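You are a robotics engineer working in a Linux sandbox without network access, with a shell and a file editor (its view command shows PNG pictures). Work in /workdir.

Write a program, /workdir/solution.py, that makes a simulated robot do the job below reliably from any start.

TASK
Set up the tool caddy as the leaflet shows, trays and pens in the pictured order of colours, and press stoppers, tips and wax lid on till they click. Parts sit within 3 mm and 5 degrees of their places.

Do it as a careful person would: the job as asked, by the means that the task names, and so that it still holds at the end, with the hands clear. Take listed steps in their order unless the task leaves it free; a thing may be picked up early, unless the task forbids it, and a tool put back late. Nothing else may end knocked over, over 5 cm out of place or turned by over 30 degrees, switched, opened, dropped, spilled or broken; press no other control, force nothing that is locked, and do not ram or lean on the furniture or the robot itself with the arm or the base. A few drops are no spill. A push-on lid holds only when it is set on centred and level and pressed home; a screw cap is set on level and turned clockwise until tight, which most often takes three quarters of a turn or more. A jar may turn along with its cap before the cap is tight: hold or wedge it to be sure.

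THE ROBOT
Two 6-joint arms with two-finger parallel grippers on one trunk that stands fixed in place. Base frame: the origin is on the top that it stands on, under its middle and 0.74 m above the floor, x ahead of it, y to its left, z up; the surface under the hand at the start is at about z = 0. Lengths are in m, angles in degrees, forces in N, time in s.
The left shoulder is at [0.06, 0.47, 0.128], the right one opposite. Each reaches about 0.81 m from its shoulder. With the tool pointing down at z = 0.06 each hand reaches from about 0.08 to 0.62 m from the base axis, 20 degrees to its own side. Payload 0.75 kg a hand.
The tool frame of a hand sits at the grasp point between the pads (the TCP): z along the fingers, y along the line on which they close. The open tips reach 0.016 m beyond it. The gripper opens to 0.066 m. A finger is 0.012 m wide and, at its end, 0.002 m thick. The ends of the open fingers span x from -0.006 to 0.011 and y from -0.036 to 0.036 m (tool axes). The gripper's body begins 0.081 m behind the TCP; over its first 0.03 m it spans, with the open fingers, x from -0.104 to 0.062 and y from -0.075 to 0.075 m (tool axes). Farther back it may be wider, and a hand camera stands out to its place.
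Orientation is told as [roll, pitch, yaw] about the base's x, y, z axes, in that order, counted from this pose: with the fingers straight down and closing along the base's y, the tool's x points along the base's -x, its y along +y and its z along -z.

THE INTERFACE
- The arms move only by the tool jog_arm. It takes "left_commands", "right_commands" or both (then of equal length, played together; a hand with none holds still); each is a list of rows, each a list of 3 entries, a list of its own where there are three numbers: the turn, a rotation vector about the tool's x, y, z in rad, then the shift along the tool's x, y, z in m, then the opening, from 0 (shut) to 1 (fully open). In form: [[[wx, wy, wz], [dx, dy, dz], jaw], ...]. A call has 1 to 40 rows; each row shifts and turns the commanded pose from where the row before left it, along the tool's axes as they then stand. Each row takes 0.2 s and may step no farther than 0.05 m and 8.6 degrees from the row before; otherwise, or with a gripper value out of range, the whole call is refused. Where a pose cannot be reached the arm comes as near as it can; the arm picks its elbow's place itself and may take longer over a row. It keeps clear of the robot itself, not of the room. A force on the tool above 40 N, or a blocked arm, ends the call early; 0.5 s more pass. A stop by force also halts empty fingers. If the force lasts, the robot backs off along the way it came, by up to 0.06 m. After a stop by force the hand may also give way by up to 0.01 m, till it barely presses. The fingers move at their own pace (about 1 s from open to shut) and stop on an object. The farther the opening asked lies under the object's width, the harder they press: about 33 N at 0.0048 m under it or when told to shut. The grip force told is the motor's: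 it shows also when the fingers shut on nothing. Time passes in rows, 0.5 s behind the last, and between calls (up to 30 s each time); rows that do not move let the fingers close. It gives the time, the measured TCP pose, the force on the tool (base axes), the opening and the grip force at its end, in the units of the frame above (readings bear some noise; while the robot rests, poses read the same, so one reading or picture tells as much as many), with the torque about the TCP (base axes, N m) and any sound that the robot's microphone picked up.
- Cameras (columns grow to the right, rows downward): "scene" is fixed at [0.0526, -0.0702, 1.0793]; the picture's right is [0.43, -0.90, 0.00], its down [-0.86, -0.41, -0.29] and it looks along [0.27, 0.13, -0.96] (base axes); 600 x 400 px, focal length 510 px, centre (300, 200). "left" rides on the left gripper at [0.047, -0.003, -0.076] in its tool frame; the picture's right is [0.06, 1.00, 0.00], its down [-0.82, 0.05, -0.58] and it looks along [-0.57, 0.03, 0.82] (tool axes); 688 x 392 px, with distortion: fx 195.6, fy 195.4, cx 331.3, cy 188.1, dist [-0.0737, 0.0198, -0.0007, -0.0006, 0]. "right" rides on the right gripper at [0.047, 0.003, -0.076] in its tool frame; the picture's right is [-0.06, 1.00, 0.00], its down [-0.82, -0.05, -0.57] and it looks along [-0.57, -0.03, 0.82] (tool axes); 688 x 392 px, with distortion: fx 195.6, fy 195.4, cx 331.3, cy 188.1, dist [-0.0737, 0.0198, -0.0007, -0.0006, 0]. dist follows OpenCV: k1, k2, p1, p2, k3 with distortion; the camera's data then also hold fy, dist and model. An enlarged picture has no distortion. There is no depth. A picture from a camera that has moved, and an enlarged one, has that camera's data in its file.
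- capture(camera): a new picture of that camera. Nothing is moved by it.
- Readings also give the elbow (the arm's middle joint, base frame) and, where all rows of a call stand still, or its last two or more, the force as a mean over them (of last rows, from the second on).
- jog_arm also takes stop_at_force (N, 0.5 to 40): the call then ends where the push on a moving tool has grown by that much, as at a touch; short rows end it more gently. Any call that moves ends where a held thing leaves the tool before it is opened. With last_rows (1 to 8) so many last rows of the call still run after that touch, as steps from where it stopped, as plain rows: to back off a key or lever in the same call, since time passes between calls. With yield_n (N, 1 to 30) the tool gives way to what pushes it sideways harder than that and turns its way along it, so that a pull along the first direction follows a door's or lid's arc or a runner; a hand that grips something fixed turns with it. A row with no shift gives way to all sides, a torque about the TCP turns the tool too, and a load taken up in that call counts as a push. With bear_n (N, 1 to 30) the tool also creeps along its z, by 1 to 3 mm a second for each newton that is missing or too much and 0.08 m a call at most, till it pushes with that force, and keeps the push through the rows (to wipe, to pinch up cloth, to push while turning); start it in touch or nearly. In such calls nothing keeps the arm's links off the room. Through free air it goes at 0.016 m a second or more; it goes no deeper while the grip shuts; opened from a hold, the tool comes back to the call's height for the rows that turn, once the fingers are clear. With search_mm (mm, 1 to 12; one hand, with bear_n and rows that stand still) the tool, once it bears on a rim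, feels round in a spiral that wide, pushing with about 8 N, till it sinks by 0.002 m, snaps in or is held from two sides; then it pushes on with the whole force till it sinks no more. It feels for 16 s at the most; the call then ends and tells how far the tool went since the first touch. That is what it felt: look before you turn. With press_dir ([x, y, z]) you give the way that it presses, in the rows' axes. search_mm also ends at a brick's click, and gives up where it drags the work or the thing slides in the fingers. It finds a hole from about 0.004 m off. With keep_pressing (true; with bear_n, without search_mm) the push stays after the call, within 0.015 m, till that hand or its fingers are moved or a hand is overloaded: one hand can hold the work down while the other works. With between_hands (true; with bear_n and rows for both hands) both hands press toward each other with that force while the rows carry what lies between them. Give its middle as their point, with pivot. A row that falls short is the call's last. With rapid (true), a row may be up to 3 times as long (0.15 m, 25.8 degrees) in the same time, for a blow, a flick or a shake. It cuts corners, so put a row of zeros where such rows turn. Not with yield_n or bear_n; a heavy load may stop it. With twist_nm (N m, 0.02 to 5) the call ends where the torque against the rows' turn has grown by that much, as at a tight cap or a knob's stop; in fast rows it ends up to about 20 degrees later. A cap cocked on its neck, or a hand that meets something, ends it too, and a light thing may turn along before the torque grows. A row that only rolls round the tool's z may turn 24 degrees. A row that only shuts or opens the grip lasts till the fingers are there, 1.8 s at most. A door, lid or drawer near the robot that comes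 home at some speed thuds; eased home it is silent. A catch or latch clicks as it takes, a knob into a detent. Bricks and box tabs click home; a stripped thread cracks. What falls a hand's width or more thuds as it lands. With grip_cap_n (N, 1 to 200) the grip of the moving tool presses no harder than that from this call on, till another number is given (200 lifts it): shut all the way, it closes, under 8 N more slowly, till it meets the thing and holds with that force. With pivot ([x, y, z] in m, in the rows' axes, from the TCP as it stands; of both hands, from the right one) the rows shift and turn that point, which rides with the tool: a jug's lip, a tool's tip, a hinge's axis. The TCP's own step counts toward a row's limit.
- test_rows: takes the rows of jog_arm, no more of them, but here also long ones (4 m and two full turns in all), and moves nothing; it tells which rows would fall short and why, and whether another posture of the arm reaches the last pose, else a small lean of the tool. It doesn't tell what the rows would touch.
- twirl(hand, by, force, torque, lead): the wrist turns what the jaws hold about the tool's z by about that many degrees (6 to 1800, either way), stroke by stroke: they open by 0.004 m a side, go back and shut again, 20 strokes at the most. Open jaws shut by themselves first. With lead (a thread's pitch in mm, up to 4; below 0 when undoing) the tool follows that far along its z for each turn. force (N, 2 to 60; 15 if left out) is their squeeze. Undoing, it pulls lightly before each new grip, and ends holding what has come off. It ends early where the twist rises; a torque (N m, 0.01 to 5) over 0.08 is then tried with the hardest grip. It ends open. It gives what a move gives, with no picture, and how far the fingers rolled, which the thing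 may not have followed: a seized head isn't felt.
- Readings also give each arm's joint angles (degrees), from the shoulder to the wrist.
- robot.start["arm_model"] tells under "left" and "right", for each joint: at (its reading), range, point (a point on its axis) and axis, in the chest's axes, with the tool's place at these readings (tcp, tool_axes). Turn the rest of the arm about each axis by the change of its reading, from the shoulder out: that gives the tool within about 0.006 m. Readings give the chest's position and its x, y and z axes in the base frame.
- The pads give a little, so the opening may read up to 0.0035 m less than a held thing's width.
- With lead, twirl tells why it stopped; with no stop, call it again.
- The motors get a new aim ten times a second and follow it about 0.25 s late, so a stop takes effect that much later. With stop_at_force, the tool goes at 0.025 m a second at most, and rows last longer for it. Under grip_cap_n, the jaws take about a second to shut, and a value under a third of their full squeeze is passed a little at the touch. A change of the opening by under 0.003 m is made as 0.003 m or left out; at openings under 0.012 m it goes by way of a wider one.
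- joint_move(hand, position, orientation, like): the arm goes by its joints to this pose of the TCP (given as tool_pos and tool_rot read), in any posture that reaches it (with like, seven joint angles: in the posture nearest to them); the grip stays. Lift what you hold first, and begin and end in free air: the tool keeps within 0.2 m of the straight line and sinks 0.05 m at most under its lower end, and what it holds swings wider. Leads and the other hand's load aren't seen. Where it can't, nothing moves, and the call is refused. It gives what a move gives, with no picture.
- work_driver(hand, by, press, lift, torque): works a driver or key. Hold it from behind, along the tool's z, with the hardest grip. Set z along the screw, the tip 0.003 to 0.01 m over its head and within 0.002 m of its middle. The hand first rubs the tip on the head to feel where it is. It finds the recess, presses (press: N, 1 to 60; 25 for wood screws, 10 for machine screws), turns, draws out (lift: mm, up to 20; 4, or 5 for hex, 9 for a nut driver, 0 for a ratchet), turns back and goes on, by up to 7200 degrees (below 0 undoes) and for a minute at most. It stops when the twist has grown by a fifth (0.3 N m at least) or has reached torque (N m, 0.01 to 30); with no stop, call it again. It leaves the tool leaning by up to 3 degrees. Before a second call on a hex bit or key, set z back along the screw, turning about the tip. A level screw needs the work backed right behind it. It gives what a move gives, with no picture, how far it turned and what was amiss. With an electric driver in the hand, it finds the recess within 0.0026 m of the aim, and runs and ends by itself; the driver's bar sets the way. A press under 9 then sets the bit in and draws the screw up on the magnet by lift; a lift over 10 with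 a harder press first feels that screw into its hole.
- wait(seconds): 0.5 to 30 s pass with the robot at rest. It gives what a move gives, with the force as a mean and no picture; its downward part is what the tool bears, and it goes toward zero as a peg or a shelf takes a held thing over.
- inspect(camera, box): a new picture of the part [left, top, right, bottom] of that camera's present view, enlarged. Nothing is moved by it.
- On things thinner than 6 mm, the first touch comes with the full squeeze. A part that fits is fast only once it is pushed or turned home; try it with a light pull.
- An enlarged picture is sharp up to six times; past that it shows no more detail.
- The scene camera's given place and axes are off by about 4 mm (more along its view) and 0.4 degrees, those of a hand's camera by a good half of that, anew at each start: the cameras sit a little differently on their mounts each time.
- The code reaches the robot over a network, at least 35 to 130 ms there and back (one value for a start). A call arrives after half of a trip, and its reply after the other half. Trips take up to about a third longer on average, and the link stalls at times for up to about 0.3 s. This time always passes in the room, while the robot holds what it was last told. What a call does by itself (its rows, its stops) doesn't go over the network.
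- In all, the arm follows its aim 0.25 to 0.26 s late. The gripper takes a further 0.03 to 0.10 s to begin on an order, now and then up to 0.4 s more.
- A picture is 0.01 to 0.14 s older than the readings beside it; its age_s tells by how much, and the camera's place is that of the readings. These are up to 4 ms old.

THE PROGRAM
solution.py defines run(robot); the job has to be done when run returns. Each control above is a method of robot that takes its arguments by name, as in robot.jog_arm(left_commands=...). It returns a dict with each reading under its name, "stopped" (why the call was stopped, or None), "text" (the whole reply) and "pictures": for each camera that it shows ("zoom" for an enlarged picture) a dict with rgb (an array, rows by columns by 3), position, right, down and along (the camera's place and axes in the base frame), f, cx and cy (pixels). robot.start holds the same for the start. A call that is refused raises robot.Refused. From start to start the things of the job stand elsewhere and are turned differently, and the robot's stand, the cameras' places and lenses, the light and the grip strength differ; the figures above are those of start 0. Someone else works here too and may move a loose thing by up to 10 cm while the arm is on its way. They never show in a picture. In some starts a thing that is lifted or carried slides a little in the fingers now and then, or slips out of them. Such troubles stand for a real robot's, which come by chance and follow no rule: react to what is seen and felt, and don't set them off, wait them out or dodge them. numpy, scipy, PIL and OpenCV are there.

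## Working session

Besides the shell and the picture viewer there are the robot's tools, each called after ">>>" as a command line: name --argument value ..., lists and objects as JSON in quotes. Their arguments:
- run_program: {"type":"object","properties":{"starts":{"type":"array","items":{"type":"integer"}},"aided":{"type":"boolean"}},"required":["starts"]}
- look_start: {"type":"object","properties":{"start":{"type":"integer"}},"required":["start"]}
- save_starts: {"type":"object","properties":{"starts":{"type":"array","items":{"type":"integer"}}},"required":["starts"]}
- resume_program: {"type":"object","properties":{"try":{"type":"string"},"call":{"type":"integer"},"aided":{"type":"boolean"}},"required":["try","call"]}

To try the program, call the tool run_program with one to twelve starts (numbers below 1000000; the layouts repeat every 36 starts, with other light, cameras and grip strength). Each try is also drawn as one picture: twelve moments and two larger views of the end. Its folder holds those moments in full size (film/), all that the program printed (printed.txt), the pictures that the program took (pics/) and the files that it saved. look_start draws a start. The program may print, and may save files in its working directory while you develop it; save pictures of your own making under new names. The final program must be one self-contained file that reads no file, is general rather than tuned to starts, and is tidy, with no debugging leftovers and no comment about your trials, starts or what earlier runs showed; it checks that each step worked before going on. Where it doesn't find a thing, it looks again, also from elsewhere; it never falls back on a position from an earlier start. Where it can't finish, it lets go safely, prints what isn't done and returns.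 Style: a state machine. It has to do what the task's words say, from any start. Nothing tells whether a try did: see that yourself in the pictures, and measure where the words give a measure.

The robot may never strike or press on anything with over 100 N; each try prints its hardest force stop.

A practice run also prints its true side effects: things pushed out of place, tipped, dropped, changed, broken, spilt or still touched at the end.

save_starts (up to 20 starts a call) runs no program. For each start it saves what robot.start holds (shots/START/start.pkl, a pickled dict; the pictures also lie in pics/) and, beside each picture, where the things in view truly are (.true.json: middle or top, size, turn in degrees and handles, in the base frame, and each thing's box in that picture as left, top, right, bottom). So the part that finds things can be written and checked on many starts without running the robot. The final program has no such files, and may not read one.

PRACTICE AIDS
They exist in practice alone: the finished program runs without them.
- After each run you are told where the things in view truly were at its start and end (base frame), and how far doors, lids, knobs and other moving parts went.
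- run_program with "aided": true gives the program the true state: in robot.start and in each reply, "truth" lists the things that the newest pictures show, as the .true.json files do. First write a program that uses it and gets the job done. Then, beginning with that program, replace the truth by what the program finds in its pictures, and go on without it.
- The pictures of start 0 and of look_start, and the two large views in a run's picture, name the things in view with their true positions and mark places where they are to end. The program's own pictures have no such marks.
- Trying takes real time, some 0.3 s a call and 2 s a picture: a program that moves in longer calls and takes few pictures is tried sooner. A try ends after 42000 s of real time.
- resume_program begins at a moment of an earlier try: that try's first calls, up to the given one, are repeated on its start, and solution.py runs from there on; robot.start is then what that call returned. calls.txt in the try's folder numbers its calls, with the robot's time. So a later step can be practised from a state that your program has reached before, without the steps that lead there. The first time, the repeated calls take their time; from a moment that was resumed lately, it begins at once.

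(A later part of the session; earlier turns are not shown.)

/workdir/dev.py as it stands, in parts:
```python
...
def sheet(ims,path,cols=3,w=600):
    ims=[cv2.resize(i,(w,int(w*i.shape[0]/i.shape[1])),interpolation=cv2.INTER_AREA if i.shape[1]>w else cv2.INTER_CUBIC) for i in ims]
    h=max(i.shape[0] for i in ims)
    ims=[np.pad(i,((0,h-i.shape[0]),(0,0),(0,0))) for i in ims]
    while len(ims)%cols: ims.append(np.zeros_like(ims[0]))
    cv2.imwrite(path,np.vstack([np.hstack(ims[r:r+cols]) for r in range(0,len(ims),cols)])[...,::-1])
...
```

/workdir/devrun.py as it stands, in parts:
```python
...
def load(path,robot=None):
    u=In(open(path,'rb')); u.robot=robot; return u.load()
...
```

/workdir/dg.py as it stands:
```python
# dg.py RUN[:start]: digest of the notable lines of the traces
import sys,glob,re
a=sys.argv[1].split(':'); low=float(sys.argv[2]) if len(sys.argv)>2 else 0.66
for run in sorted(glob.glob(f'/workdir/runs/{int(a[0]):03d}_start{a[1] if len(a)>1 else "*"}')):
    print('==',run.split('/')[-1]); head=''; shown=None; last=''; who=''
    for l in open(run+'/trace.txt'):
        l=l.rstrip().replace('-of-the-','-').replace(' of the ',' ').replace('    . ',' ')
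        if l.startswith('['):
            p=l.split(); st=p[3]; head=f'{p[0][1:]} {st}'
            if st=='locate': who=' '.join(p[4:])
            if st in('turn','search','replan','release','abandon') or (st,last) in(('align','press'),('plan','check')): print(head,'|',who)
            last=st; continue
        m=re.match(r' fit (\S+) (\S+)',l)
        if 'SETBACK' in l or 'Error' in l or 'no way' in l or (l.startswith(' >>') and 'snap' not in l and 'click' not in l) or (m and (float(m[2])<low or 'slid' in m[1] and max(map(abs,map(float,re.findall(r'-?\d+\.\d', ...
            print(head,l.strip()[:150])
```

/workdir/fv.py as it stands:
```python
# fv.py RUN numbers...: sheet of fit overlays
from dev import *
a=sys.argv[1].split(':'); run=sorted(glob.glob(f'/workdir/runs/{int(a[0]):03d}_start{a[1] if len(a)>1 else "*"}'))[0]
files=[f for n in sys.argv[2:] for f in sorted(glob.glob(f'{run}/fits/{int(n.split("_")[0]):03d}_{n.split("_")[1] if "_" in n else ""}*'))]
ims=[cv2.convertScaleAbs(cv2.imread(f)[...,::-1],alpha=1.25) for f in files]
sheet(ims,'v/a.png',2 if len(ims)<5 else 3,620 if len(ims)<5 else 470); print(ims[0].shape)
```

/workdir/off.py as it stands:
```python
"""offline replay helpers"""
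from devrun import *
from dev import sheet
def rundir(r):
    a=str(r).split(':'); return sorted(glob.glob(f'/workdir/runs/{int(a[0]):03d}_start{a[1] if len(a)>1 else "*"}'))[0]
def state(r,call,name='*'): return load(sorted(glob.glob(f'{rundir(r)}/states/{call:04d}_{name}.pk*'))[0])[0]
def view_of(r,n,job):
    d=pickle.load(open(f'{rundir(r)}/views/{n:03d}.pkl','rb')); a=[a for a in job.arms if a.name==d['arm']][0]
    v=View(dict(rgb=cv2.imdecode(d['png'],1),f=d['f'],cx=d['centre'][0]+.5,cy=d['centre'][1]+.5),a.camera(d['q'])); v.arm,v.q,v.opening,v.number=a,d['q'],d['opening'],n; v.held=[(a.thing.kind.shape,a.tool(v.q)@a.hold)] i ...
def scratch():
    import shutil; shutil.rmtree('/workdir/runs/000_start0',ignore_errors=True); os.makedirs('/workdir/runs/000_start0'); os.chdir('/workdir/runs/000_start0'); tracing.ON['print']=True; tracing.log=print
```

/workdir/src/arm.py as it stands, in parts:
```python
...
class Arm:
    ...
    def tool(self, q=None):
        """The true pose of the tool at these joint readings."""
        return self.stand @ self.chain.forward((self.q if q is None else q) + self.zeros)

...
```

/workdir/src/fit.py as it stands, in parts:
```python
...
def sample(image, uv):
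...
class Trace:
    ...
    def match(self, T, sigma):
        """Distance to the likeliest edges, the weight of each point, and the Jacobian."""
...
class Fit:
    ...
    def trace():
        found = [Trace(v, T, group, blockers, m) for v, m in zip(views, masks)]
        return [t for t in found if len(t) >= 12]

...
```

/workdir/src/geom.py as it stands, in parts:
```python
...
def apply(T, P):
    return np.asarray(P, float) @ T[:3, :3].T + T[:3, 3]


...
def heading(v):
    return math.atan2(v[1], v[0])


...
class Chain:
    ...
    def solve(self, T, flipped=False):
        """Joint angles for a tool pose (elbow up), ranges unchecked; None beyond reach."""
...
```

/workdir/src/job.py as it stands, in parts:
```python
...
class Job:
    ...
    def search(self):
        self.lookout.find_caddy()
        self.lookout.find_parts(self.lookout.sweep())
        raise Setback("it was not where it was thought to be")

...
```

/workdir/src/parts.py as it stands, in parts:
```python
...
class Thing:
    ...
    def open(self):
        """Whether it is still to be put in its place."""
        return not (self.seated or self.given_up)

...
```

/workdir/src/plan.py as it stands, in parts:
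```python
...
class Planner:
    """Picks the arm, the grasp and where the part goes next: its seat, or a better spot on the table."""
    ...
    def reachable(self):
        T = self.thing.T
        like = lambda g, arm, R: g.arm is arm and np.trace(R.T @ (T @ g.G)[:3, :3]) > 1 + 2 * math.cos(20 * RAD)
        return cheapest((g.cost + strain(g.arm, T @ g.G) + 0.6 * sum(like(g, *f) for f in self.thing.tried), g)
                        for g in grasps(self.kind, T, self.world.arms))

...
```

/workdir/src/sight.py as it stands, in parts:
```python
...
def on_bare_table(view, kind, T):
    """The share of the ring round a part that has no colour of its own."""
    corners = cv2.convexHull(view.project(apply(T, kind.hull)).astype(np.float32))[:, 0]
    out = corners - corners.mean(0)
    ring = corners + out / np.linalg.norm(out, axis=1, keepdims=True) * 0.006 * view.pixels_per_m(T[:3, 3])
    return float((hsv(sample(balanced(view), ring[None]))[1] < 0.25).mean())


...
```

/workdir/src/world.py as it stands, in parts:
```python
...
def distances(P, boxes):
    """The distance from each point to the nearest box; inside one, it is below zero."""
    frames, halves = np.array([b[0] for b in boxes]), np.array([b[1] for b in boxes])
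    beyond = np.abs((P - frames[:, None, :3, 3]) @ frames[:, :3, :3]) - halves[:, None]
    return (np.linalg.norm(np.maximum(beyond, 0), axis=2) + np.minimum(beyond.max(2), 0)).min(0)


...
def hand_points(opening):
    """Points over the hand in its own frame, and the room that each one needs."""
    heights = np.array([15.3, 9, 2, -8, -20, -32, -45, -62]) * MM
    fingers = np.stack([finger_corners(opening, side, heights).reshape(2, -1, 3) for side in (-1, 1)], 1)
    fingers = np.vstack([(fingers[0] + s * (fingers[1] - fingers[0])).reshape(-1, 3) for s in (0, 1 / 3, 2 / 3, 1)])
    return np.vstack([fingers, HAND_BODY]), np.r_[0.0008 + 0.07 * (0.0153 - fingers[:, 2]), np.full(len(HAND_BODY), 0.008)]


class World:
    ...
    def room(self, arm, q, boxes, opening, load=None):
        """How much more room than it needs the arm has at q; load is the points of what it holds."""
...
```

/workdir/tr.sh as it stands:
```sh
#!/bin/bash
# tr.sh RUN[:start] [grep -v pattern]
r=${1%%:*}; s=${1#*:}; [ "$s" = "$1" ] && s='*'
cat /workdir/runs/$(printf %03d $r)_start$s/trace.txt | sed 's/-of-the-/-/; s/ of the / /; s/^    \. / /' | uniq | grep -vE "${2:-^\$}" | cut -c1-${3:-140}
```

```bash
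cd /workdir && python3 dg.py 31 0.6 | cut -c1-130 | uniq | head -150
```

```text
== 031_start10
301 align fit 099_held-stopper-blue-tray 0.45 [0.8 -0.4 0.3][-0.5 -1.1 0.1]
497 set_down fit 150_held-tip-purple-pen 0.58 [0.5 0.1 -0.3][0.4 0.0 0.3]
== 031_start11
191 align fit 075_slid-stopper-green-tray 0.90 [3.4 -0.2 -0.4][-0.5 -3.5 -0.1]
453 align fit 143_held-tip-purple-pen 0.53 [0.0 0.4 -1.0][0.7 -0.2 -4.1]
470 turn | tip purple pen
== 031_start12
86 set_down fit 047_slid-green-tray 0.77 [-0.1 -0.7 -2.6][3.8 -0.8 -0.0]
188 pick fit 074_lying-blue-tray 0.08 [-0.3 0.5 0.0][0.0 -0.0 -0.5]
188 pick SETBACK blue tray it has moved at take:107 < pick:129 call 191
360 align | stopper blue tray
503 align fit 158_slid-teal-pen 0.80 [-0.7 0.3 3.1][-0.1 -0.5 -4.5]
607 turn | tip orange pen
== 031_start14
279 pick fit 094_lying-stopper-pink-tray 0.11 [0.2 1.4 -0.1][-0.0 0.0 -1.9]
279 pick SETBACK stopper pink tray it has moved at take:107 < pick:129 call 281
578 review fit 171_seated-wax-pot 0.00 [-0.3 0.5 -0.0][0.0 0.0 0.0]
578 review fit 171_seated-tip-orange-pen 0.00 [0.2 -0.2 0.0][-0.0 -0.0 1.5]
578 review fit 172_seated-tip-orange-pen 0.00 [0.2 -0.2 0.0][-0.0 0.0 1.5]
== 031_start15
515 align fit 158_caddy 0.55 [1.0 0.1 1.5][-0.1 -0.1 1.1]
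515 align fit 159_caddy 0.50 [0.2 0.1 0.3][-0.4 -0.1 0.4]
520 replan | tip purple pen
522 align fit 164_caddy 0.45 [-0.8 0.4 -0.7][-0.2 -0.0 -0.1]
527 replan | tip purple pen
538 press SETBACK tip purple pen it doesn't go home at press:234 call 548
548 replan | tip purple pen
548 replan fit 170_held-tip-purple-pen 0.48 [0.1 -0.3 0.1][-0.2 -0.5 -0.7]
548 replan fit 170_slid-tip-purple-pen 0.63 [-0.9 2.6 4.5][31.2 5.6 3.2]
549 set_down fit 171_held-tip-purple-pen 0.52 [-0.1 0.1 0.2][-0.1 0.6 0.8]
549 set_down fit 171_slid-tip-purple-pen 0.65 [0.5 -0.4 2.4][-18.8 -7.2 1.2]
556 review fit 173_seated-purple-pen 0.52 [-0.1 0.9 0.8][0.9 0.9 0.2]
556 review fit 174_seated-purple-pen 0.41 [-0.3 0.6 0.9][-0.7 -0.5 0.1]
556 review fit 175_seated-purple-pen 0.43 [-0.4 -0.5 0.2][-0.5 -2.5 -0.4]
556 review fit 176_seated-purple-pen 0.39 [0.2 0.3 -0.0][0.2 -0.9 0.0]
580 search | purple pen
580 search SETBACK purple pen it was not where it was thought to be at search:92 call 607
620 search | purple pen
620 search SETBACK purple pen it was not where it was thought to be at search:92 call 655
668 search | purple pen
668 search SETBACK purple pen it was not where it was thought to be at search:92 call 687
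687 search | purple pen
687 search SETBACK purple pen it was not where it was thought to be at search:92 call 719
732 search | purple pen
732 search SETBACK purple pen it was not where it was thought to be at search:92 call 760
760 search | purple pen
760 search SETBACK purple pen it was not where it was thought to be at search:92 call 796
796 search | purple pen
796 search SETBACK purple pen it was not where it was thought to be at search:92 call 814
== 031_start16
153 align | pink tray
== 031_start17
104 pick fit 052_lying-white-tray 0.31 [0.0 -0.5 -0.2][0.1 0.1 -0.3]
104 pick SETBACK white tray it has moved at take:107 < pick:129 call 106
352 replan | wax pot
513 turn | tip purple pen
524 turn | tip purple pen
629 review fit 186_seated-tip-orange-pen 0.00 [-0.5 -0.5 0.0][0.0 0.0 0.4]
== 031_start18
334 align fit 111_host-wax-pot 0.00 [0.0 0.0 0.0][0.0 0.0 0.0]
370 plan SETBACK purple pen no grasp takes it to its place at choose:205 < plan:96 call 370
372 plan SETBACK purple pen no grasp takes it to its place at choose:205 < plan:96 call 372
374 pick fit 121_lying-purple-pen 0.52 [2.0 -2.7 -2.4][0.1 0.1 0.1]
374 pick SETBACK purple pen it has moved at take:107 < pick:129 call 376
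378 plan SETBACK purple pen no grasp takes it to its place at choose:205 < plan:96 call 378
380 plan SETBACK purple pen no grasp takes it to its place at choose:205 < plan:96 call 380
382 plan SETBACK purple pen no grasp takes it to its place at choose:205 < plan:96 call 382
384 plan SETBACK purple pen no grasp takes it to its place at choose:205 < plan:96 call 384
386 plan SETBACK purple pen no grasp takes it to its place at choose:205 < plan:96 call 386
== 031_start19
497 turn | tip purple pen
== 031_start20
553 turn | tip purple pen
== 031_start8
575 align | tip teal pen
590 turn | tip teal pen
== 031_start9
213 align | stopper green tray
260 pick fit 090_lying-stopper-pink-tray 0.20 [0.6 1.6 -0.4][0.1 -0.0 -0.7]
260 pick SETBACK stopper pink tray it has moved at take:107 < pick:129 call 263
436 pick SETBACK purple pen it has moved at take:107 < pick:129 call 438
440 plan SETBACK purple pen no grasp takes it to its place at choose:205 < plan:96 call 440
442 plan SETBACK purple pen no grasp takes it to its place at choose:205 < plan:96 call 442
444 plan SETBACK purple pen no grasp takes it to its place at choose:205 < plan:96 call 444
448 plan SETBACK purple pen no grasp takes it to its place at choose:205 < plan:96 call 448
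526 pick fit 162_lying-tip-purple-pen 0.57 [-2.8 0.2 0.1][0.5 0.5 7.7]
526 pick SETBACK tip purple pen it has moved at take:107 < pick:129 call 529
668 review fit 196_seated-purple-pen 0.00 [-0.6 0.4 0.0][0.0 0.0 0.0]
668 review fit 196_seated-tip-orange-pen 0.00 [0.1 0.1 0.0][-0.0 -0.0 0.2]
```

```bash
cd /workdir && ./tr.sh 31:15 "settle" | sed -n '/locate tip purple/,/^\[556/p' | cut -c1-120 | head -80; python3 fv.py 31:15 157 158 159 160 164 165 166 169 170_slid
```

```text
[470 t=764 cpu=70] locate tip purple pen
 examine tip purple pen 146 1.04/0.00 2.12/0.12 1.91/0.12
 fit 146_examine-tip-purple-pen 0.92 [-0.4 0.1 0.1][1.1 0.9 0.2]
[472 t=767 cpu=70] plan 
 plan right False 14.00 [0.0 -0.0 -1.0] [-0.0 -0.0 -1.0]
[472 t=767 cpu=71] pick 
 fit 147_lying-tip-purple-pen 0.89 [-0.4 -0.4 -0.1][-2.1 -1.5 0.6]
 width 13.00 33.30
 fit 148_held-tip-purple-pen 0.87 [0.2 0.1 -0.4][0.3 0.2 -0.6]
[479 t=778 cpu=71] set_down 
 fit 149_held-tip-purple-pen 0.91 [0.0 -0.0 0.1][-1.7 0.7 0.1]
[485 t=789 cpu=71] choose 
[485 t=789 cpu=72] locate tip purple pen
 examine tip purple pen 150 2.01/0.17 1.88/0.18
 fit 150_examine-tip-purple-pen 0.88 [0.2 1.4 -0.3][-13.3 5.7 0.2]
[487 t=791 cpu=72] plan 
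 plan right False 14.00 [-0.7 -0.0 -0.7] [0.7 0.0 -0.7]
[487 t=791 cpu=74] pick 
 fit 151_lying-tip-purple-pen 0.89 [-0.3 0.8 -0.1][0.2 0.3 -0.1]
 width 12.80 33.40
 fit 152_held-tip-purple-pen 0.79 [0.3 -0.2 -0.1][-2.0 0.1 -0.1]
[497 t=810 cpu=75] set_down 
 fit 153_held-tip-purple-pen 0.80 [0.1 -0.0 0.1][0.4 1.3 -0.8]
[503 t=823 cpu=75] choose 
[503 t=823 cpu=75] locate tip purple pen
 examine tip purple pen 154 1.99/0.19 1.65/0.18 1.35/0.03 1.22/0.02 1.86/0.19
 fit 154_examine-tip-purple-pen 0.86 [0.2 -0.4 0.1][-0.3 0.7 -0.1]
[505 t=825 cpu=77] plan 
 plan left True 14.00 [0.0 0.0 -1.0] [0.0 -0.0 -1.0]
[505 t=825 cpu=78] pick 
 fit 155_lying-tip-purple-pen 0.82 [0.1 0.0 0.8][-0.2 -0.1 0.7]
 width 12.80 33.00
 fit 156_held-tip-purple-pen 0.83 [0.2 0.1 -0.7][0.3 -0.4 -4.2]
[514 t=845 cpu=78] carry 
[515 t=854 cpu=78] align 
 fit 157_held-tip-purple-pen 0.84 [0.0 -0.0 0.0][-0.1 0.0 0.0]
 fit 158_caddy 0.55 [1.0 0.1 1.5][-0.1 -0.1 1.1]
 fit 159_caddy 0.50 [0.2 0.1 0.3][-0.4 -0.1 0.4]
 fit 160_find-caddy 0.76 [-4.3 70.4 -0.3][-1.1 -0.1 -3.2]
[520 t=856 cpu=79] replan 
 fit 161_held-tip-purple-pen 0.82 [0.0 -0.0 0.0][-0.2 -0.2 -0.3]
[521 t=856 cpu=80] carry 
[522 t=859 cpu=80] align 
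 fit 162_held-tip-purple-pen 0.84 [-0.0 0.0 0.0][0.2 0.1 0.6]
 fit 163_caddy 0.60 [-1.2 0.3 -1.1][0.3 0.1 -0.8]
 fit 164_caddy 0.45 [-0.8 0.4 -0.7][-0.2 -0.0 -0.1]
 fit 165_find-caddy 0.93 [-9.7 -63.5 -0.5][0.2 0.8 0.1]
[527 t=861 cpu=81] replan 
 fit 166_held-tip-purple-pen 0.79 [0.0 -0.0 0.1][-0.2 0.0 -0.1]
[528 t=861 cpu=81] carry 
[529 t=864 cpu=81] align 
 fit 167_held-tip-purple-pen 0.85 [0.0 0.0 0.0][0.2 -0.0 0.3]
 fit 168_caddy 0.89 [0.0 0.4 0.1][0.1 0.2 0.1]
 fit 169_caddy 0.91 [-0.0 -0.2 0.5][-0.1 -0.2 -0.1]
 fit 169_host-purple-pen 0.93 [0.2 -0.6 4.1][0.8 0.2 0.0]
[532 t=864 cpu=81] insert tip purple pen
 miss [-0.4 -0.5 8.7] [0.1 0.0 0.4] force [0.7 -1.9 4.1]
 miss [1.0 1.4 4.1] [0.4 -0.2 -0.0] force [6.1 -7.5 11.5]
[538 t=872 cpu=81] press 
 miss [1.0 1.4 4.1] [0.4 -0.2 -0.0] force [6.1 -7.5 11.5]
 miss [-0.5 0.6 3.8] [0.0 -0.1 0.0] force [3.9 -3.7 12.7]
 miss [-1.0 1.0 3.8] [0.3 0.1 0.0] force [3.4 -2.6 15.6]
 miss [-0.9 -1.4 0.7] [-0.2 0.2 -0.0] force [3.9 -4.0 17.0]
 miss [-1.1 -2.8 -1.8] [-0.6 0.2 0.0] force [0.4 -0.9 18.4]
 miss [-1.4 -0.6 -4.1] [-0.3 0.3 0.1] force [-1.6 0.2 20.1]
 miss [-1.4 -1.5 -4.0] [-0.0 0.2 0.1] force [7.3 -6.5 22.5]
 miss [-0.3 -0.8 -4.2] [0.1 -0.1 0.1] force [-6.1 5.1 23.7]
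 miss [-0.9 -2.0 -4.3] [-0.2 0.1 0.1] force [-7.5 6.1 24.4]
    SETBACK tip purple pen it doesn't go home at press:234 call 548
[548 t=888 cpu=81] recover 
[548 t=888 cpu=81] replan 
 fit 170_held-tip-purple-pen 0.48 [0.1 -0.3 0.1][-0.2 -0.5 -0.7]
 fit 170_slid-tip-purple-pen 0.63 [-0.9 2.6 4.5][31.2 5.6 3.2]
[549 t=888 cpu=83] set_down 
 fit 171_held-tip-purple-pen 0.52 [-0.1 0.1 0.2][-0.1 0.6 0.8]
 fit 171_slid-tip-purple-pen 0.65 [0.5 -0.4 2.4][-18.8 -7.2 1.2]
[556 t=900 cpu=83] review 
(389, 688, 3)
```

View /workdir/v/a.png

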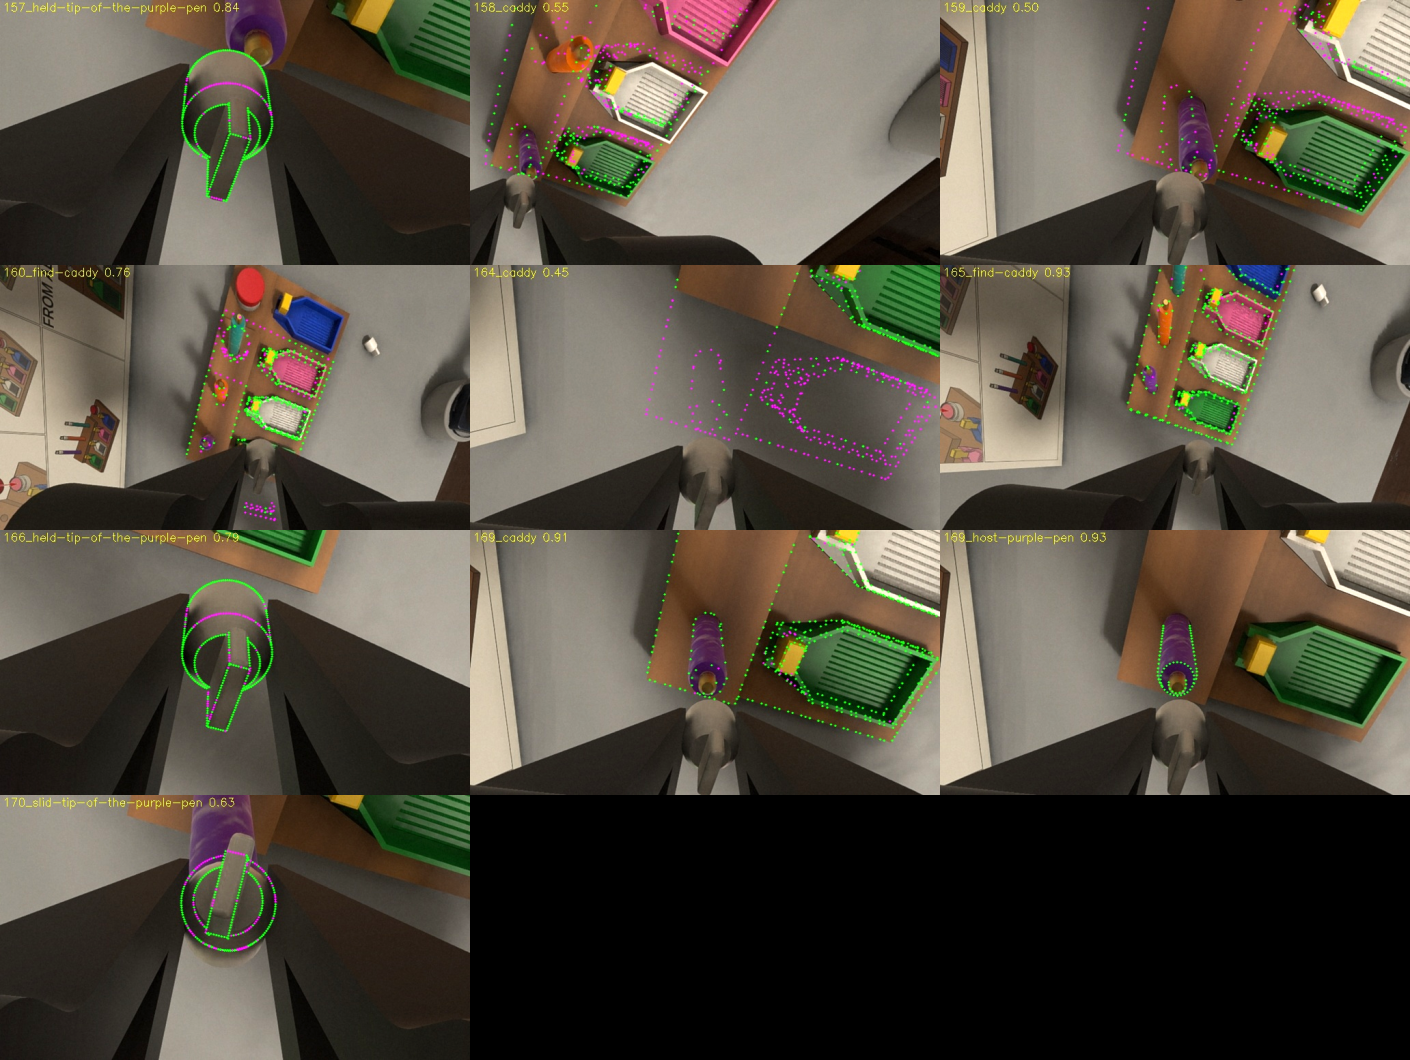

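```bash
cd /workdir && cat > vw.py <<'E'
# vw.py RUN[:start] n...: raw views
import sys
from off import *
ims=[]
for n in sys.argv[2:]:
    d=pickle.load(open(f'{rundir(sys.argv[1])}/views/{int(n):03d}.pkl','rb')); im=cv2.convertScaleAbs(cv2.imdecode(d['png'],1),alpha=1.4)
    cv2.putText(im,n,(4,16),0,0.55,(255,255,0),1); ims.append(im)
sheet(ims,'v/a.png',2 if len(ims)<5 else 3,620 if len(ims)<5 else 470)
E
python3 vw.py 31:15 167 170 171 173; ./tr.sh 31:15 "settle" | sed -n '/locate purple pen/,/^\[470/p' | grep -E "^\[|caddy|seated|miss|>>" | grep -vE "plan|pick|carry|choose"| cut -c1-110 | head -40;  sed -n 533,549p runs/031_start15/calls.txt | tr '\n' ';'
```

```text
[391 t=633 cpu=62] locate purple pen
[402 t=657 cpu=64] align 
 fit 125_caddy 0.88 [0.4 -0.6 0.8][0.1 -0.1 -0.2]
 fit 126_caddy 0.87 [0.5 -0.3 -1.6][-0.5 0.1 0.3]
[405 t=657 cpu=64] insert purple pen
 miss [0.9 -0.8 24.6] [-0.4 0.1 0.3] force [-1.6 0.3 6.5]
 miss [0.6 -0.9 4.3] [-0.2 -0.3 -0.1] force [-1.7 1.5 6.8]
[409 t=663 cpu=64] press 
 miss [0.6 -0.9 4.3] [-0.2 -0.3 -0.1] force [-1.7 1.5 6.8]
 miss [0.4 -0.7 4.2] [-0.5 0.2 0.2] force [1.3 1.3 9.4]
[413 t=669 cpu=64] check purple pen
 fit 127_caddy 0.93 [-0.5 -0.0 1.1][0.5 0.1 0.1]
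 fit 127_seated-purple-pen 0.76 [-0.1 -0.2 3.4][-0.5 0.5 0.5]
 fit 128_caddy 0.92 [0.1 0.2 -0.4][-0.2 0.0 -0.3]
 fit 128_seated-purple-pen 0.91 [0.1 1.1 0.0][-0.3 -0.1 0.6]
[417 t=675 cpu=64] locate orange pen
[431 t=703 cpu=66] align 
 fit 135_caddy 0.92 [-0.3 0.3 0.4][0.1 -0.1 -0.1]
 fit 136_caddy 0.92 [0.2 -0.1 -0.0][0.1 0.2 0.2]
[434 t=703 cpu=67] insert orange pen
 miss [0.4 -0.1 19.9] [-0.3 -0.1 0.1] force [0.3 1.8 2.4]
 miss [0.5 -0.2 1.1] [0.0 0.1 0.0] force [0.4 2.2 3.4]
[438 t=710 cpu=67] press 
 miss [0.5 -0.2 1.1] [0.0 0.1 0.0] force [0.4 2.2 3.4]
 miss [0.1 -0.3 1.1] [-0.5 -0.1 0.3] force [1.5 3.7 1.9]
[442 t=716 cpu=67] check orange pen
 fit 137_caddy 0.91 [-0.4 -0.2 -0.1][-0.3 -0.1 -0.2]
 fit 137_seated-orange-pen 0.93 [-0.9 -0.3 1.2][-0.5 0.7 0.9]
[444 t=720 cpu=67] locate teal pen
[456 t=744 cpu=69] align 
 fit 143_caddy 0.87 [0.4 0.1 0.1][0.0 0.1 0.2]
 fit 144_caddy 0.82 [-0.2 0.1 -1.5][0.5 0.0 0.3]
[459 t=744 cpu=69] insert teal pen
 miss [1.0 -0.8 24.7] [-0.6 -0.3 0.0] force [-4.0 -1.7 5.9]
 miss [0.5 -0.6 4.2] [-0.5 0.1 0.2] force [-1.6 2.8 8.7]
[464 t=752 cpu=69] press 
 miss [0.5 -0.6 4.2] [-0.5 0.1 0.2] force [-1.6 2.8 8.7]
 miss [0.5 -0.5 4.1] [-0.4 0.1 0.1] force [-5.2 -6.1 8.7]
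[468 t=758 cpu=69] check teal pen
 fit 145_caddy 0.91 [0.5 0.1 0.9][-0.5 -0.2 -0.4]
533 865.7 s jog_arm;534 867.1 s jog_arm;535 868.5 s jog_arm;536 869.7 s jog_arm;537 871.1 s jog_arm;538 872.3 s jog_arm;539 873.9 s jog_arm;540 875.5 s jog_arm;541 876.9 s jog_arm;542 878.4 s jog_arm;543 880.0 s jog_arm;544 881.6 s jog_arm;545 883.2 s jog_arm;546 884.8 s jog_arm;547 886.0 s jog_arm;548 887.6 s jog_arm;549 887.7 s inspect;
```

View /workdir/v/a.png

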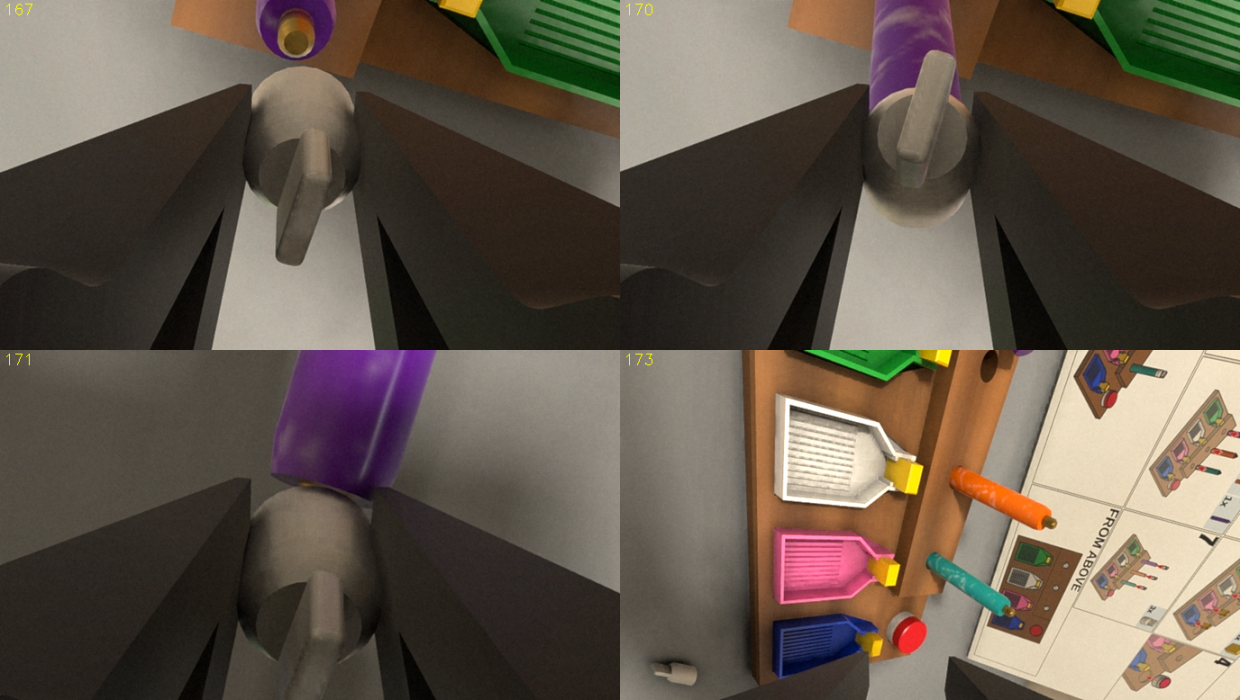

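```bash
cd /workdir && cat > t28.py <<'E'
import glob,re,sys,numpy as np
kind=sys.argv[1]
for run in sorted(sum((glob.glob(f'runs/{r}_start*') for r in sys.argv[2:]),[])):
    L=open(run+'/trace.txt').read().split('\n')
    for i,l in enumerate(L):
        m=re.match(r'\[(\d+) .*\] insert (.*)',l)
        if m and (m[2].startswith(kind) or kind=='pen' and m[2].endswith('pen') and 'tip' not in m[2] or kind=='tray' and m[2].endswith('tray') and 'stopper' not in m[2]):
            host=[x for x in L[i-3:i] if '_host' in x]; h=re.findall(r'-?\d+\.\d+',host[0].split('host')[1]) if host else []
            out=[];j=i+1;last=None
            while not (L[j].startswith('[') and 'press' not in L[j]):
                if 'miss' in L[j] and L[j]!=last:
                    v=[float(x) for x in re.findall(r'-?\d+\.\d',L[j])]; out.append(f'{v[2]:.1f}/{np.hypot(v[0],v[1]):.1f}/{v[8]:.0f}'+(f'L{np.hypot(v[6],v[7]):.0f}' if np.hypot(v[6],v[7])>6 else '')); last=L[j]
                if 'heard' in L[j]: out.append('*')
                j+=1
            seat=[x for x in L[j:j+6] if '_seated' in x]; s=re.findall(r'-?\d+\.\d+',seat[0].split('seated')[1]) if seat else []
            print(run[5:8]+':'+run.split('start')[1],m[1],'h',h[3] if h else '',*out,'| s',s[3] if s else '')
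E
python3 t28.py pen 031 | awk '{printf "%s %s %s %s %s;  ", $1,$(NF-4),$(NF-3),$(NF-1),$NF} NR%3==0 {print ""}'; python3 t28.py tip 031
```

```text
031:10 3.4/1.0/4 0.2/0.7/3 s 1.9;  031:10 1.7/0.7/2 0.1/0.7/4 s 2.1;  031:10 3.0/0.3/2 -1.0/0.7/4L9 s 2.2;  
031:11 2.4/0.4/3 -1.8/0.5/3 s 2.4;  031:11 2.7/0.2/4 2.7/1.0/11 s 2.4;  031:11 2.0/0.4/3 1.6/0.4/7 s 1.3;  
031:12 1.5/0.1/4 1.5/0.1/5L6 s 1.5;  031:12 2.8/0.7/2 -1.2/0.5/5 s 2.9;  031:12 3.9/0.5/10 3.9/0.4/4L12 s 3.0;  
031:14 0.3/1.6/3 -0.1/0.1/5L8 s 2.7;  031:14 1.8/0.9/3 0.6/0.6/3L13 s 4.0;  031:14 2.4/0.8/4 2.4/1.1/9 s 1.3;  
031:15 4.3/1.1/7 4.2/0.8/9 s 3.4;  031:15 1.1/0.5/3 1.1/0.3/2 s 1.2;  031:15 4.2/0.8/9 4.1/0.7/9L8 s 3.5;  
031:16 7.5/0.7/5 2.5/0.9/0L9 s 2.0;  031:16 1.1/0.9/4 0.5/0.6/8 s 1.5;  031:16 4.9/0.7/4 2.9/1.4/4 s 2.4;  
031:17 4.0/1.1/3 0.7/0.3/4 s 0.6;  031:17 2.9/1.4/3 -0.7/0.1/4 s 1.6;  031:17 2.9/1.7/3 0.6/0.3/3 s -0.2;  
031:19 3.5/0.4/6 3.4/0.2/6 s 3.5;  031:19 3.0/0.7/4 2.9/1.0/8 s 3.9;  031:19 2.6/0.4/3 2.4/0.5/6L7 s 2.7;  
031:20 3.0/0.0/3 0.2/0.5/6 s 1.3;  031:20 1.3/0.5/2 -0.2/0.4/7 s 1.7;  031:20 1.8/0.7/4 1.8/0.2/8 s 3.2;  
031:8 2.3/1.0/3 2.2/0.9/4L7 s 2.0;  031:8 3.6/0.3/3 1.2/0.5/1L11 s 2.5;  031:8 3.0/1.8/3 1.6/1.6/-1 s 2.2;  
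031:9 3.1/0.1/3 0.2/0.6/1 s 0.2;  031:9 3.6/0.3/6 3.5/0.2/7L8 s 1.5;  031:9 1.4/0.9/4 1.4/0.4/8 s 2.9;  
031:10 517 h 2.4 5.9/0.8/4L19 5.1/0.2/6L18 4.7/1.2/-2L16 2.3/0.2/16L10 1.3/0.3/19L8 -1.6/0.9/21L8 * -2.5/1.8/20L14 | s 1.7
031:10 552 h 1.4 7.5/1.1/4 6.1/1.2/5 4.9/0.6/4L8 3.4/0.4/13 * -1.4/0.6/13 | s 1.9
031:10 578 h 2.9 7.8/0.9/4 5.2/0.7/5 3.7/0.9/8 2.9/0.1/9L6 2.0/0.7/17 1.6/0.6/19 * -3.3/1.3/21 | s 1.8
031:11 456 h 1.5 4.0/0.9/6L12 3.8/0.7/3 3.7/0.3/5L6 3.4/1.8/10L6 1.6/0.2/16 1.2/0.5/19 * -3.1/1.5/25L14 | s 2.2
031:11 529 h 2.7 6.4/0.6/3 5.1/0.6/5 3.8/0.4/8 3.2/0.6/13 2.8/0.5/17 -0.7/0.2/19 * -3.8/0.5/26L6 | s 0.9
031:11 558 h 2.5 7.0/0.5/3 5.4/1.2/4 4.7/0.2/5 3.2/0.7/14L7 2.8/1.0/14 2.4/0.4/19 * -1.7/0.4/23L6 | s 1.8
031:12 564 h 2.0 6.4/1.6/4 6.3/1.4/1L11 4.0/1.3/6L15 2.4/0.8/10 * -2.5/0.5/12 | s 0.1
031:12 593 h 0.4 7.5/0.8/5 6.9/1.8/8 5.3/1.1/10 5.2/0.5/11 4.3/0.6/16 * -0.4/1.9/22L7 | s 1.8
031:12 636 h 1.2 7.3/1.1/3 5.1/1.3/6 5.0/1.1/4L8 3.6/0.6/13 * -0.9/0.7/15 | s 1.9
031:14 511 h 1.0 7.9/0.6/4L7 7.4/1.9/8 7.5/0.9/8 5.9/0.9/14 5.3/1.0/19L6 * 1.2/2.4/19 | s 0.8
031:14 538 h 1.6 7.0/1.8/5 6.0/1.6/7 5.2/1.7/6 5.2/1.2/10 2.7/2.0/17 * -0.7/2.7/19 | s 1.9
031:14 566 h 0.4 6.4/1.8/6 6.5/1.7/6 5.8/0.5/4L6 5.2/0.8/10 * 0.3/2.1/13 | s 1.3
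031:15 532 h 4.1 8.7/0.6/4 4.1/1.7/12L10 3.8/0.8/13 3.8/1.4/16 0.7/1.7/17 -1.8/3.0/18 -4.1/1.5/20 -4.0/2.1/22L10 -4.2/0.9/24L8 -4.3/2.2/24L10 | s 
031:16 513 h 0.6 7.2/0.8/4 7.0/2.1/6 5.3/0.8/6 3.3/1.6/15L8 3.1/0.8/16 * -0.7/2.7/18 | s 1.9
031:16 541 h 0.3 7.1/1.2/6 6.6/0.9/6 6.5/1.8/5L7 5.9/1.0/8L9 5.3/0.9/14 4.7/1.2/17 * 0.4/1.4/19 | s 1.9
031:16 572 h 0.7 7.5/0.9/4 7.0/1.1/7 5.1/0.2/9 4.9/0.3/12 4.3/0.2/17 * -0.1/2.4/18 | s 1.6
031:17 500 h 1.3 6.6/1.5/5 5.4/2.0/7 4.6/0.5/5L7 3.8/0.9/13 2.7/0.6/17 * -1.5/1.2/19 | s 2.2
031:17 549 h 2.1 5.6/0.2/5 5.2/0.9/5 3.8/0.4/8 3.4/0.2/13 1.4/0.4/18 * -2.8/0.5/18 | s 1.7
031:17 614 h 0.5 6.3/1.3/7 4.7/2.9/15L8 4.3/0.6/9 4.1/0.5/13 3.6/0.5/18 2.6/0.2/19 1.4/0.1/24 * -4.0/1.0/23 | s 1.5
031:19 483 h 1.5 7.8/0.3/3L13 5.0/0.5/6L15 4.0/1.2/5L9 2.9/0.4/12 2.0/0.2/17 * -2.2/0.8/18 | s 0.4
031:19 523 h 0.9 7.1/1.2/4 6.5/1.0/5 5.4/1.0/4L8 5.3/0.5/8L10 3.9/0.3/16 2.9/0.7/19 * -1.4/1.6/22 | s 1.8
031:19 550 h 1.6 6.7/0.6/4 5.8/1.5/6 4.7/0.4/8 3.6/0.3/12 3.0/1.0/14 2.5/0.9/20 * -1.7/0.5/21 | s 1.7
031:20 540 h 1.9 5.5/0.9/4L14 5.4/0.9/7 4.6/0.4/1L12 4.1/0.9/10L12 2.7/1.1/12L8 * -2.0/1.1/18 | s 0.0
031:20 580 h 1.0 7.1/0.6/4 6.4/0.7/7 4.5/0.9/8 4.1/0.4/12 3.2/0.3/16 * -0.9/2.5/19 | s 1.7
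031:20 608 h 1.3 7.5/1.2/5 6.3/1.0/5 4.3/1.1/8 3.9/0.8/9 * -0.8/2.5/15 | s 2.2
031:8 489 h 0.3 7.3/0.9/4 6.5/1.2/8 5.5/0.5/6 5.1/0.8/11 3.5/0.1/18L7 * -0.7/2.2/21 | s 0.8
031:8 517 h 1.3 6.2/1.9/3 5.1/1.1/6 4.5/0.1/8 4.0/0.3/12 2.7/0.8/16 * -1.6/1.0/21 | s 1.7
031:8 567 h 0.1 8.9/2.8/8L6 8.9/2.6/14L9 9.0/1.4/2L12 8.6/1.5/10L12 | s 
031:8 578 h -0.1 7.8/0.6/6 5.1/2.4/12L9 5.0/1.6/8L6 4.0/0.8/18L10 * 0.6/2.0/15 | s 1.1
031:9 593 h 0.8 7.7/0.6/4 4.0/1.9/13L8 3.8/1.0/6 3.7/1.3/16 3.1/0.3/16 * -1.1/0.7/18 | s 1.0
031:9 622 h 1.7 5.7/0.7/4 4.0/0.6/6 3.4/1.0/7 2.5/0.2/11 1.8/1.0/17 * -2.5/0.7/16 | s 1.4
031:9 653 h 1.1 6.1/0.3/4 5.4/1.1/6 4.1/0.0/6 3.8/0.7/14 2.8/1.1/15 1.7/0.5/22 * -2.3/0.7/22 | s -0.0
```

```bash
cd /workdir && ./tr.sh 31:18 "settle" | sed -n '/locate purple pen/,/^\[380/p' | grep -vE "choose|recover"| cut -c1-110 | head -30; ./tr.sh 31:9 "settle" | sed -n '/locate purple pen/,/locate orange/p' | grep -E "plan [lr]|fit .*(exam|lying)"| cut -c1-110 | head -30; cat > t29.py <<'E'
from off import *
for r,c in (('31:18',370),('31:9',440)):
    job=state(r,c,'plan'); th=job.thing; P=Planner(job.world,th); print(r,th.middle*1000,heading(th.T[:3,2])/RAD)
    for cost,g in P.reachable():
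        q=g.arm.solve(th.T@g.G); 
        boxes=P.now[g.arm]; Pn,need=hand_points(g.width+0.009); W=apply(g.arm.tool(q),Pn)
        d=[(distances(W,[b])-need).min() for b in boxes]
        cl=(np.hypot(sample(job.world.clutter,(W[:,:2]-MAP_LOW)/MAP_CELL),np.maximum(W[:,2]-0.12,0))-need).min()
        print(g.arm.name,round(cost,2),(th.T@g.G)[2,:3],round(job.world.room(g.arm,q,boxes,g.width+0.009)*1000,1),'box',np.argmin(d),round(min(d)*1000,1),'table',round((W[:,2]-need).min()*1000,1),'clutter',round(cl*1000,1))
        if cost>0.25: break
E
python3 t29.py
```

```text
[351 t=571 cpu=59] locate purple pen
 examine purple pen 113 2.09/0.07 1.98/0.08
 fit 113_examine-purple-pen 0.98 [-0.1 0.8 0.7][0.1 -0.1 0.2]
[353 t=574 cpu=60] plan 
 plan right False 13.80 [0.0 -0.0 -1.0] [-0.0 -0.0 -1.0]
[353 t=574 cpu=61] pick 
 fit 114_lying-purple-pen 0.96 [0.2 -0.6 -0.3][0.1 0.6 -0.0]
 width 12.60 32.90
 fit 115_held-purple-pen 0.96 [-0.0 -0.2 0.0][-0.1 -0.1 -0.2]
[360 t=584 cpu=61] set_down 
 fit 116_held-purple-pen 0.94 [0.0 0.1 0.2][-0.3 -0.1 0.1]
[366 t=594 cpu=62] locate purple pen
 examine purple pen 117 1.99/0.01 1.98/0.02
 fit 117_examine-purple-pen 0.91 [0.0 -1.9 10.6][0.1 0.4 0.1]
 examine purple pen 118 2.04/0.08 1.87/0.14
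 fit 118_examine-purple-pen 0.97 [1.1 2.8 -11.5][0.1 0.4 0.0]
[370 t=600 cpu=63] plan 
[370 t=600 cpu=65] locate purple pen
 examine purple pen 119 2.02/0.06 1.96/0.07
 fit 119_examine-purple-pen 0.95 [-0.0 -0.0 0.2][-0.2 -0.3 -0.1]
[372 t=603 cpu=65] plan 
[372 t=603 cpu=67] locate purple pen
 examine purple pen 120 2.02/0.15 1.95/0.06
 fit 120_examine-purple-pen 0.90 [4.0 -4.5 14.3][-0.4 -0.6 -0.3]
[374 t=607 cpu=68] plan 
 plan right True 13.80 [-0.7 0.0 -0.7] [0.7 -0.0 -0.7]
[374 t=607 cpu=68] pick 
 fit 121_lying-purple-pen 0.52 [2.0 -2.7 -2.4][0.1 0.1 0.1]
    SETBACK purple pen it has moved at take:107 < pick:129 call 376
[376 t=612 cpu=69] locate purple pen
 fit 129_examine-purple-pen 0.97 [0.3 -0.3 0.1][0.1 0.3 -0.2]
 plan right False 13.80 [-0.0 0.0 -1.0] [-0.0 0.0 -1.0]
 fit 130_lying-purple-pen 0.96 [-0.3 0.9 0.4][0.4 1.0 0.1]
 fit 133_examine-purple-pen 0.89 [-0.7 -0.2 9.2][-0.3 0.4 -0.1]
 plan right True 13.80 [-0.7 0.0 -0.7] [0.7 -0.0 -0.7]
 fit 134_lying-purple-pen 0.73 [1.7 3.4 -5.8][1.0 -0.2 0.1]
 fit 135_examine-purple-pen 0.95 [0.7 -0.8 -8.6][0.2 -0.3 0.2]
 fit 136_examine-purple-pen 0.93 [0.5 0.3 0.2][0.2 -0.0 -0.1]
 fit 137_examine-purple-pen 0.94 [0.2 -0.1 -0.2][-0.6 0.1 0.0]
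 fit 138_examine-purple-pen 0.93 [-0.2 0.2 0.3][0.6 -0.1 0.0]
 fit 139_examine-purple-pen 0.97 [0.8 0.3 -0.3][-0.3 -0.0 -0.1]
 fit 140_examine-purple-pen 0.92 [0.3 2.4 10.4][0.2 -0.0 -0.1]
 plan right True 13.80 [0.7 -0.0 -0.7] [-0.7 0.0 -0.7]
 fit 141_lying-purple-pen 0.89 [0.1 -0.5 -3.3][0.3 0.1 0.0]
31:18 [ 125.0551 -185.5742    6.7772] 135.9696759285138
right 0.0 [-0. -0. -1.] -1.5 box 24 -1.5 table 4.5 clutter 111.8
right 0.0 [ 0.  0. -1.] -1.5 box 24 -1.5 table 4.5 clutter 107.4
right 0.02 [-0.1305 -0.     -0.9914] -2.1 box 24 -2.1 table 3.9 clutter 102.9
right 0.02 [ 0.1305  0.     -0.9914] -2.1 box 24 -2.1 table 3.9 clutter 98.6
right 0.02 [ 0.1305 -0.     -0.9914] -2.1 box 24 -2.1 table 3.9 clutter 119.0
right 0.02 [-0.1305  0.     -0.9914] -2.1 box 24 -2.1 table 3.9 clutter 114.7
right 0.07 [-0.2588 -0.     -0.9659] -2.7 box 24 -2.7 table 3.3 clutter 94.5
right 0.07 [ 0.2588 -0.     -0.9659] -2.7 box 24 -2.7 table 3.3 clutter 128.1
right 0.07 [-0.2588  0.     -0.9659] -2.7 box 24 -2.7 table 3.3 clutter 122.9
right 0.07 [ 0.2588  0.     -0.9659] -2.7 box 24 -2.7 table 3.3 clutter 90.2
right 0.15 [ 0.3827 -0.     -0.9239] -3.3 box 24 -3.3 table 2.7 clutter 137.4
right 0.15 [-0.3827  0.     -0.9239] -3.3 box 24 -3.3 table 2.7 clutter 132.1
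right 0.15 [-0.3827 -0.     -0.9239] -3.3 box 24 -3.3 table 2.7 clutter 86.5
right 0.15 [ 0.3827  0.     -0.9239] -3.3 box 24 -3.3 table 2.7 clutter 83.5
right 0.2 [-0. -0. -1.] -1.7 box 24 -1.7 table 4.3 clutter 118.8
right 0.2 [ 0.  0. -1.] -1.7 box 24 -1.7 table 4.3 clutter 114.4
right 0.22 [-0.1305 -0.     -0.9914] -2.3 box 24 -2.3 table 3.7 clutter 109.9
right 0.22 [ 0.1305  0.     -0.9914] -2.3 box 24 -2.3 table 3.7 clutter 105.6
right 0.22 [ 0.1305 -0.     -0.9914] -2.3 box 24 -2.3 table 3.7 clutter 127.6
right 0.22 [-0.1305  0.     -0.9914] -2.3 box 24 -2.3 table 3.7 clutter 122.4
right 0.27 [-0.2588 -0.     -0.9659] -2.9 box 24 -2.9 table 3.1 clutter 101.5
31:9 [ 386.6074 -210.687     7.5461] -98.51165521246486
right 0.0 [ 0. -0. -1.] -0.7 box 24 -0.7 table 5.3 clutter 216.3
right 0.0 [-0.  0. -1.] -0.7 box 24 -0.7 table 5.3 clutter 163.3
right 0.02 [-0.1305 -0.     -0.9914] -1.4 box 24 -1.4 table 4.6 clutter 201.1
right 0.02 [ 0.1305 -0.     -0.9914] -1.4 box 24 -1.4 table 4.6 clutter 229.1
right 0.02 [-0.1305  0.     -0.9914] -1.4 box 24 -1.4 table 4.6 clutter 181.3
right 0.02 [ 0.1305  0.     -0.9914] -1.4 box 24 -1.4 table 4.6 clutter 145.8
right 0.07 [-0.2588 -0.     -0.9659] -2.0 box 24 -2.0 table 4.0 clutter 187.2
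right 0.07 [ 0.2588 -0.     -0.9659] -2.0 box 24 -2.0 table 4.0 clutter 242.4
right 0.07 [-0.2588  0.     -0.9659] -2.0 box 24 -2.0 table 4.0 clutter 201.0
right 0.07 [ 0.2588  0.     -0.9659] -2.0 box 24 -2.0 table 4.0 clutter 125.4
right 0.15 [-0.3827 -0.     -0.9239] -2.5 box 24 -2.5 table 3.5 clutter 174.9
right 0.15 [ 0.3827  0.     -0.9239] -2.5 box 24 -2.5 table 3.5 clutter 109.3
right 0.15 [ 0.3827 -0.     -0.9239] -2.5 box 24 -2.5 table 3.5 clutter 256.5
right 0.15 [-0.3827  0.     -0.9239] -2.5 box 24 -2.5 table 3.5 clutter 221.9
right 0.2 [ 0. -0. -1.] -0.8 box 24 -0.8 table 5.2 clutter 228.5
right 0.2 [-0.  0. -1.] -0.8 box 24 -0.8 table 5.2 clutter 175.5
right 0.22 [-0.1305 -0.     -0.9914] -1.4 box 24 -1.4 table 4.6 clutter 213.4
right 0.22 [ 0.1305 -0.     -0.9914] -1.4 box 24 -1.4 table 4.6 clutter 241.3
right 0.22 [-0.1305  0.     -0.9914] -1.4 box 24 -1.4 table 4.6 clutter 193.3
right 0.22 [ 0.1305  0.     -0.9914] -1.4 box 24 -1.4 table 4.6 clutter 157.9
right 0.27 [-0.2588 -0.     -0.9659] -2.0 box 24 -2.0 table 4.0 clutter 199.5
```

```bash
cd /workdir && cat > t30.py <<'E'
from off import *
import re
res={0:[],1:[]}
for run in sorted(glob.glob('runs/03[01]_start*')):
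    r=run[5:8]+':'+run.split('start')[1]
    L=open(run+'/trace.txt').read().split('\n')
    for i,l in enumerate(L):
        m=re.match(r'\[(\d+) .*\] plan',l)
        if m and re.search(r'fit \d+_examine-(purple|orange|teal)-pen',L[i-1]):
            job=state(r,int(m[1]),'plan'); n=int(re.search(r'fit (\d+)',L[i-1])[1]); v=view_of(r,n,job)
            res[min(1,job.thing.moves)].append(round(on_bare_table(v,PEN,job.thing.T),2))
print(res)
E
python3 t30.py
```

```text
{0: [1.0, 1.0, 1.0, 1.0, 1.0, 1.0, 1.0, 1.0, 1.0, 1.0, 1.0, 1.0, 1.0, 1.0, 1.0, 1.0, 1.0, 1.0, 1.0, 1.0, 1.0, 1.0, 1.0, 1.0, 1.0, 1.0, 1.0, 1.0, 1.0, 0.88, 1.0, 1.0, 1.0, 1.0, 1.0, 1.0, 1.0, 1.0, 1.0, 1.0, 1.0, 1.0, 1.0, 1.0, 1.0, 1.0, 1.0, 1.0, 1.0], 1: [1.0, 1.0, 1.0, 1.0, 1.0, 1.0, 1.0, 1.0, 1.0, 0.65, 1.0, 1.0, 1.0, 1.0, 1.0, 1.0, 1.0, 1.0, 1.0, 1.0, 1.0]}
```

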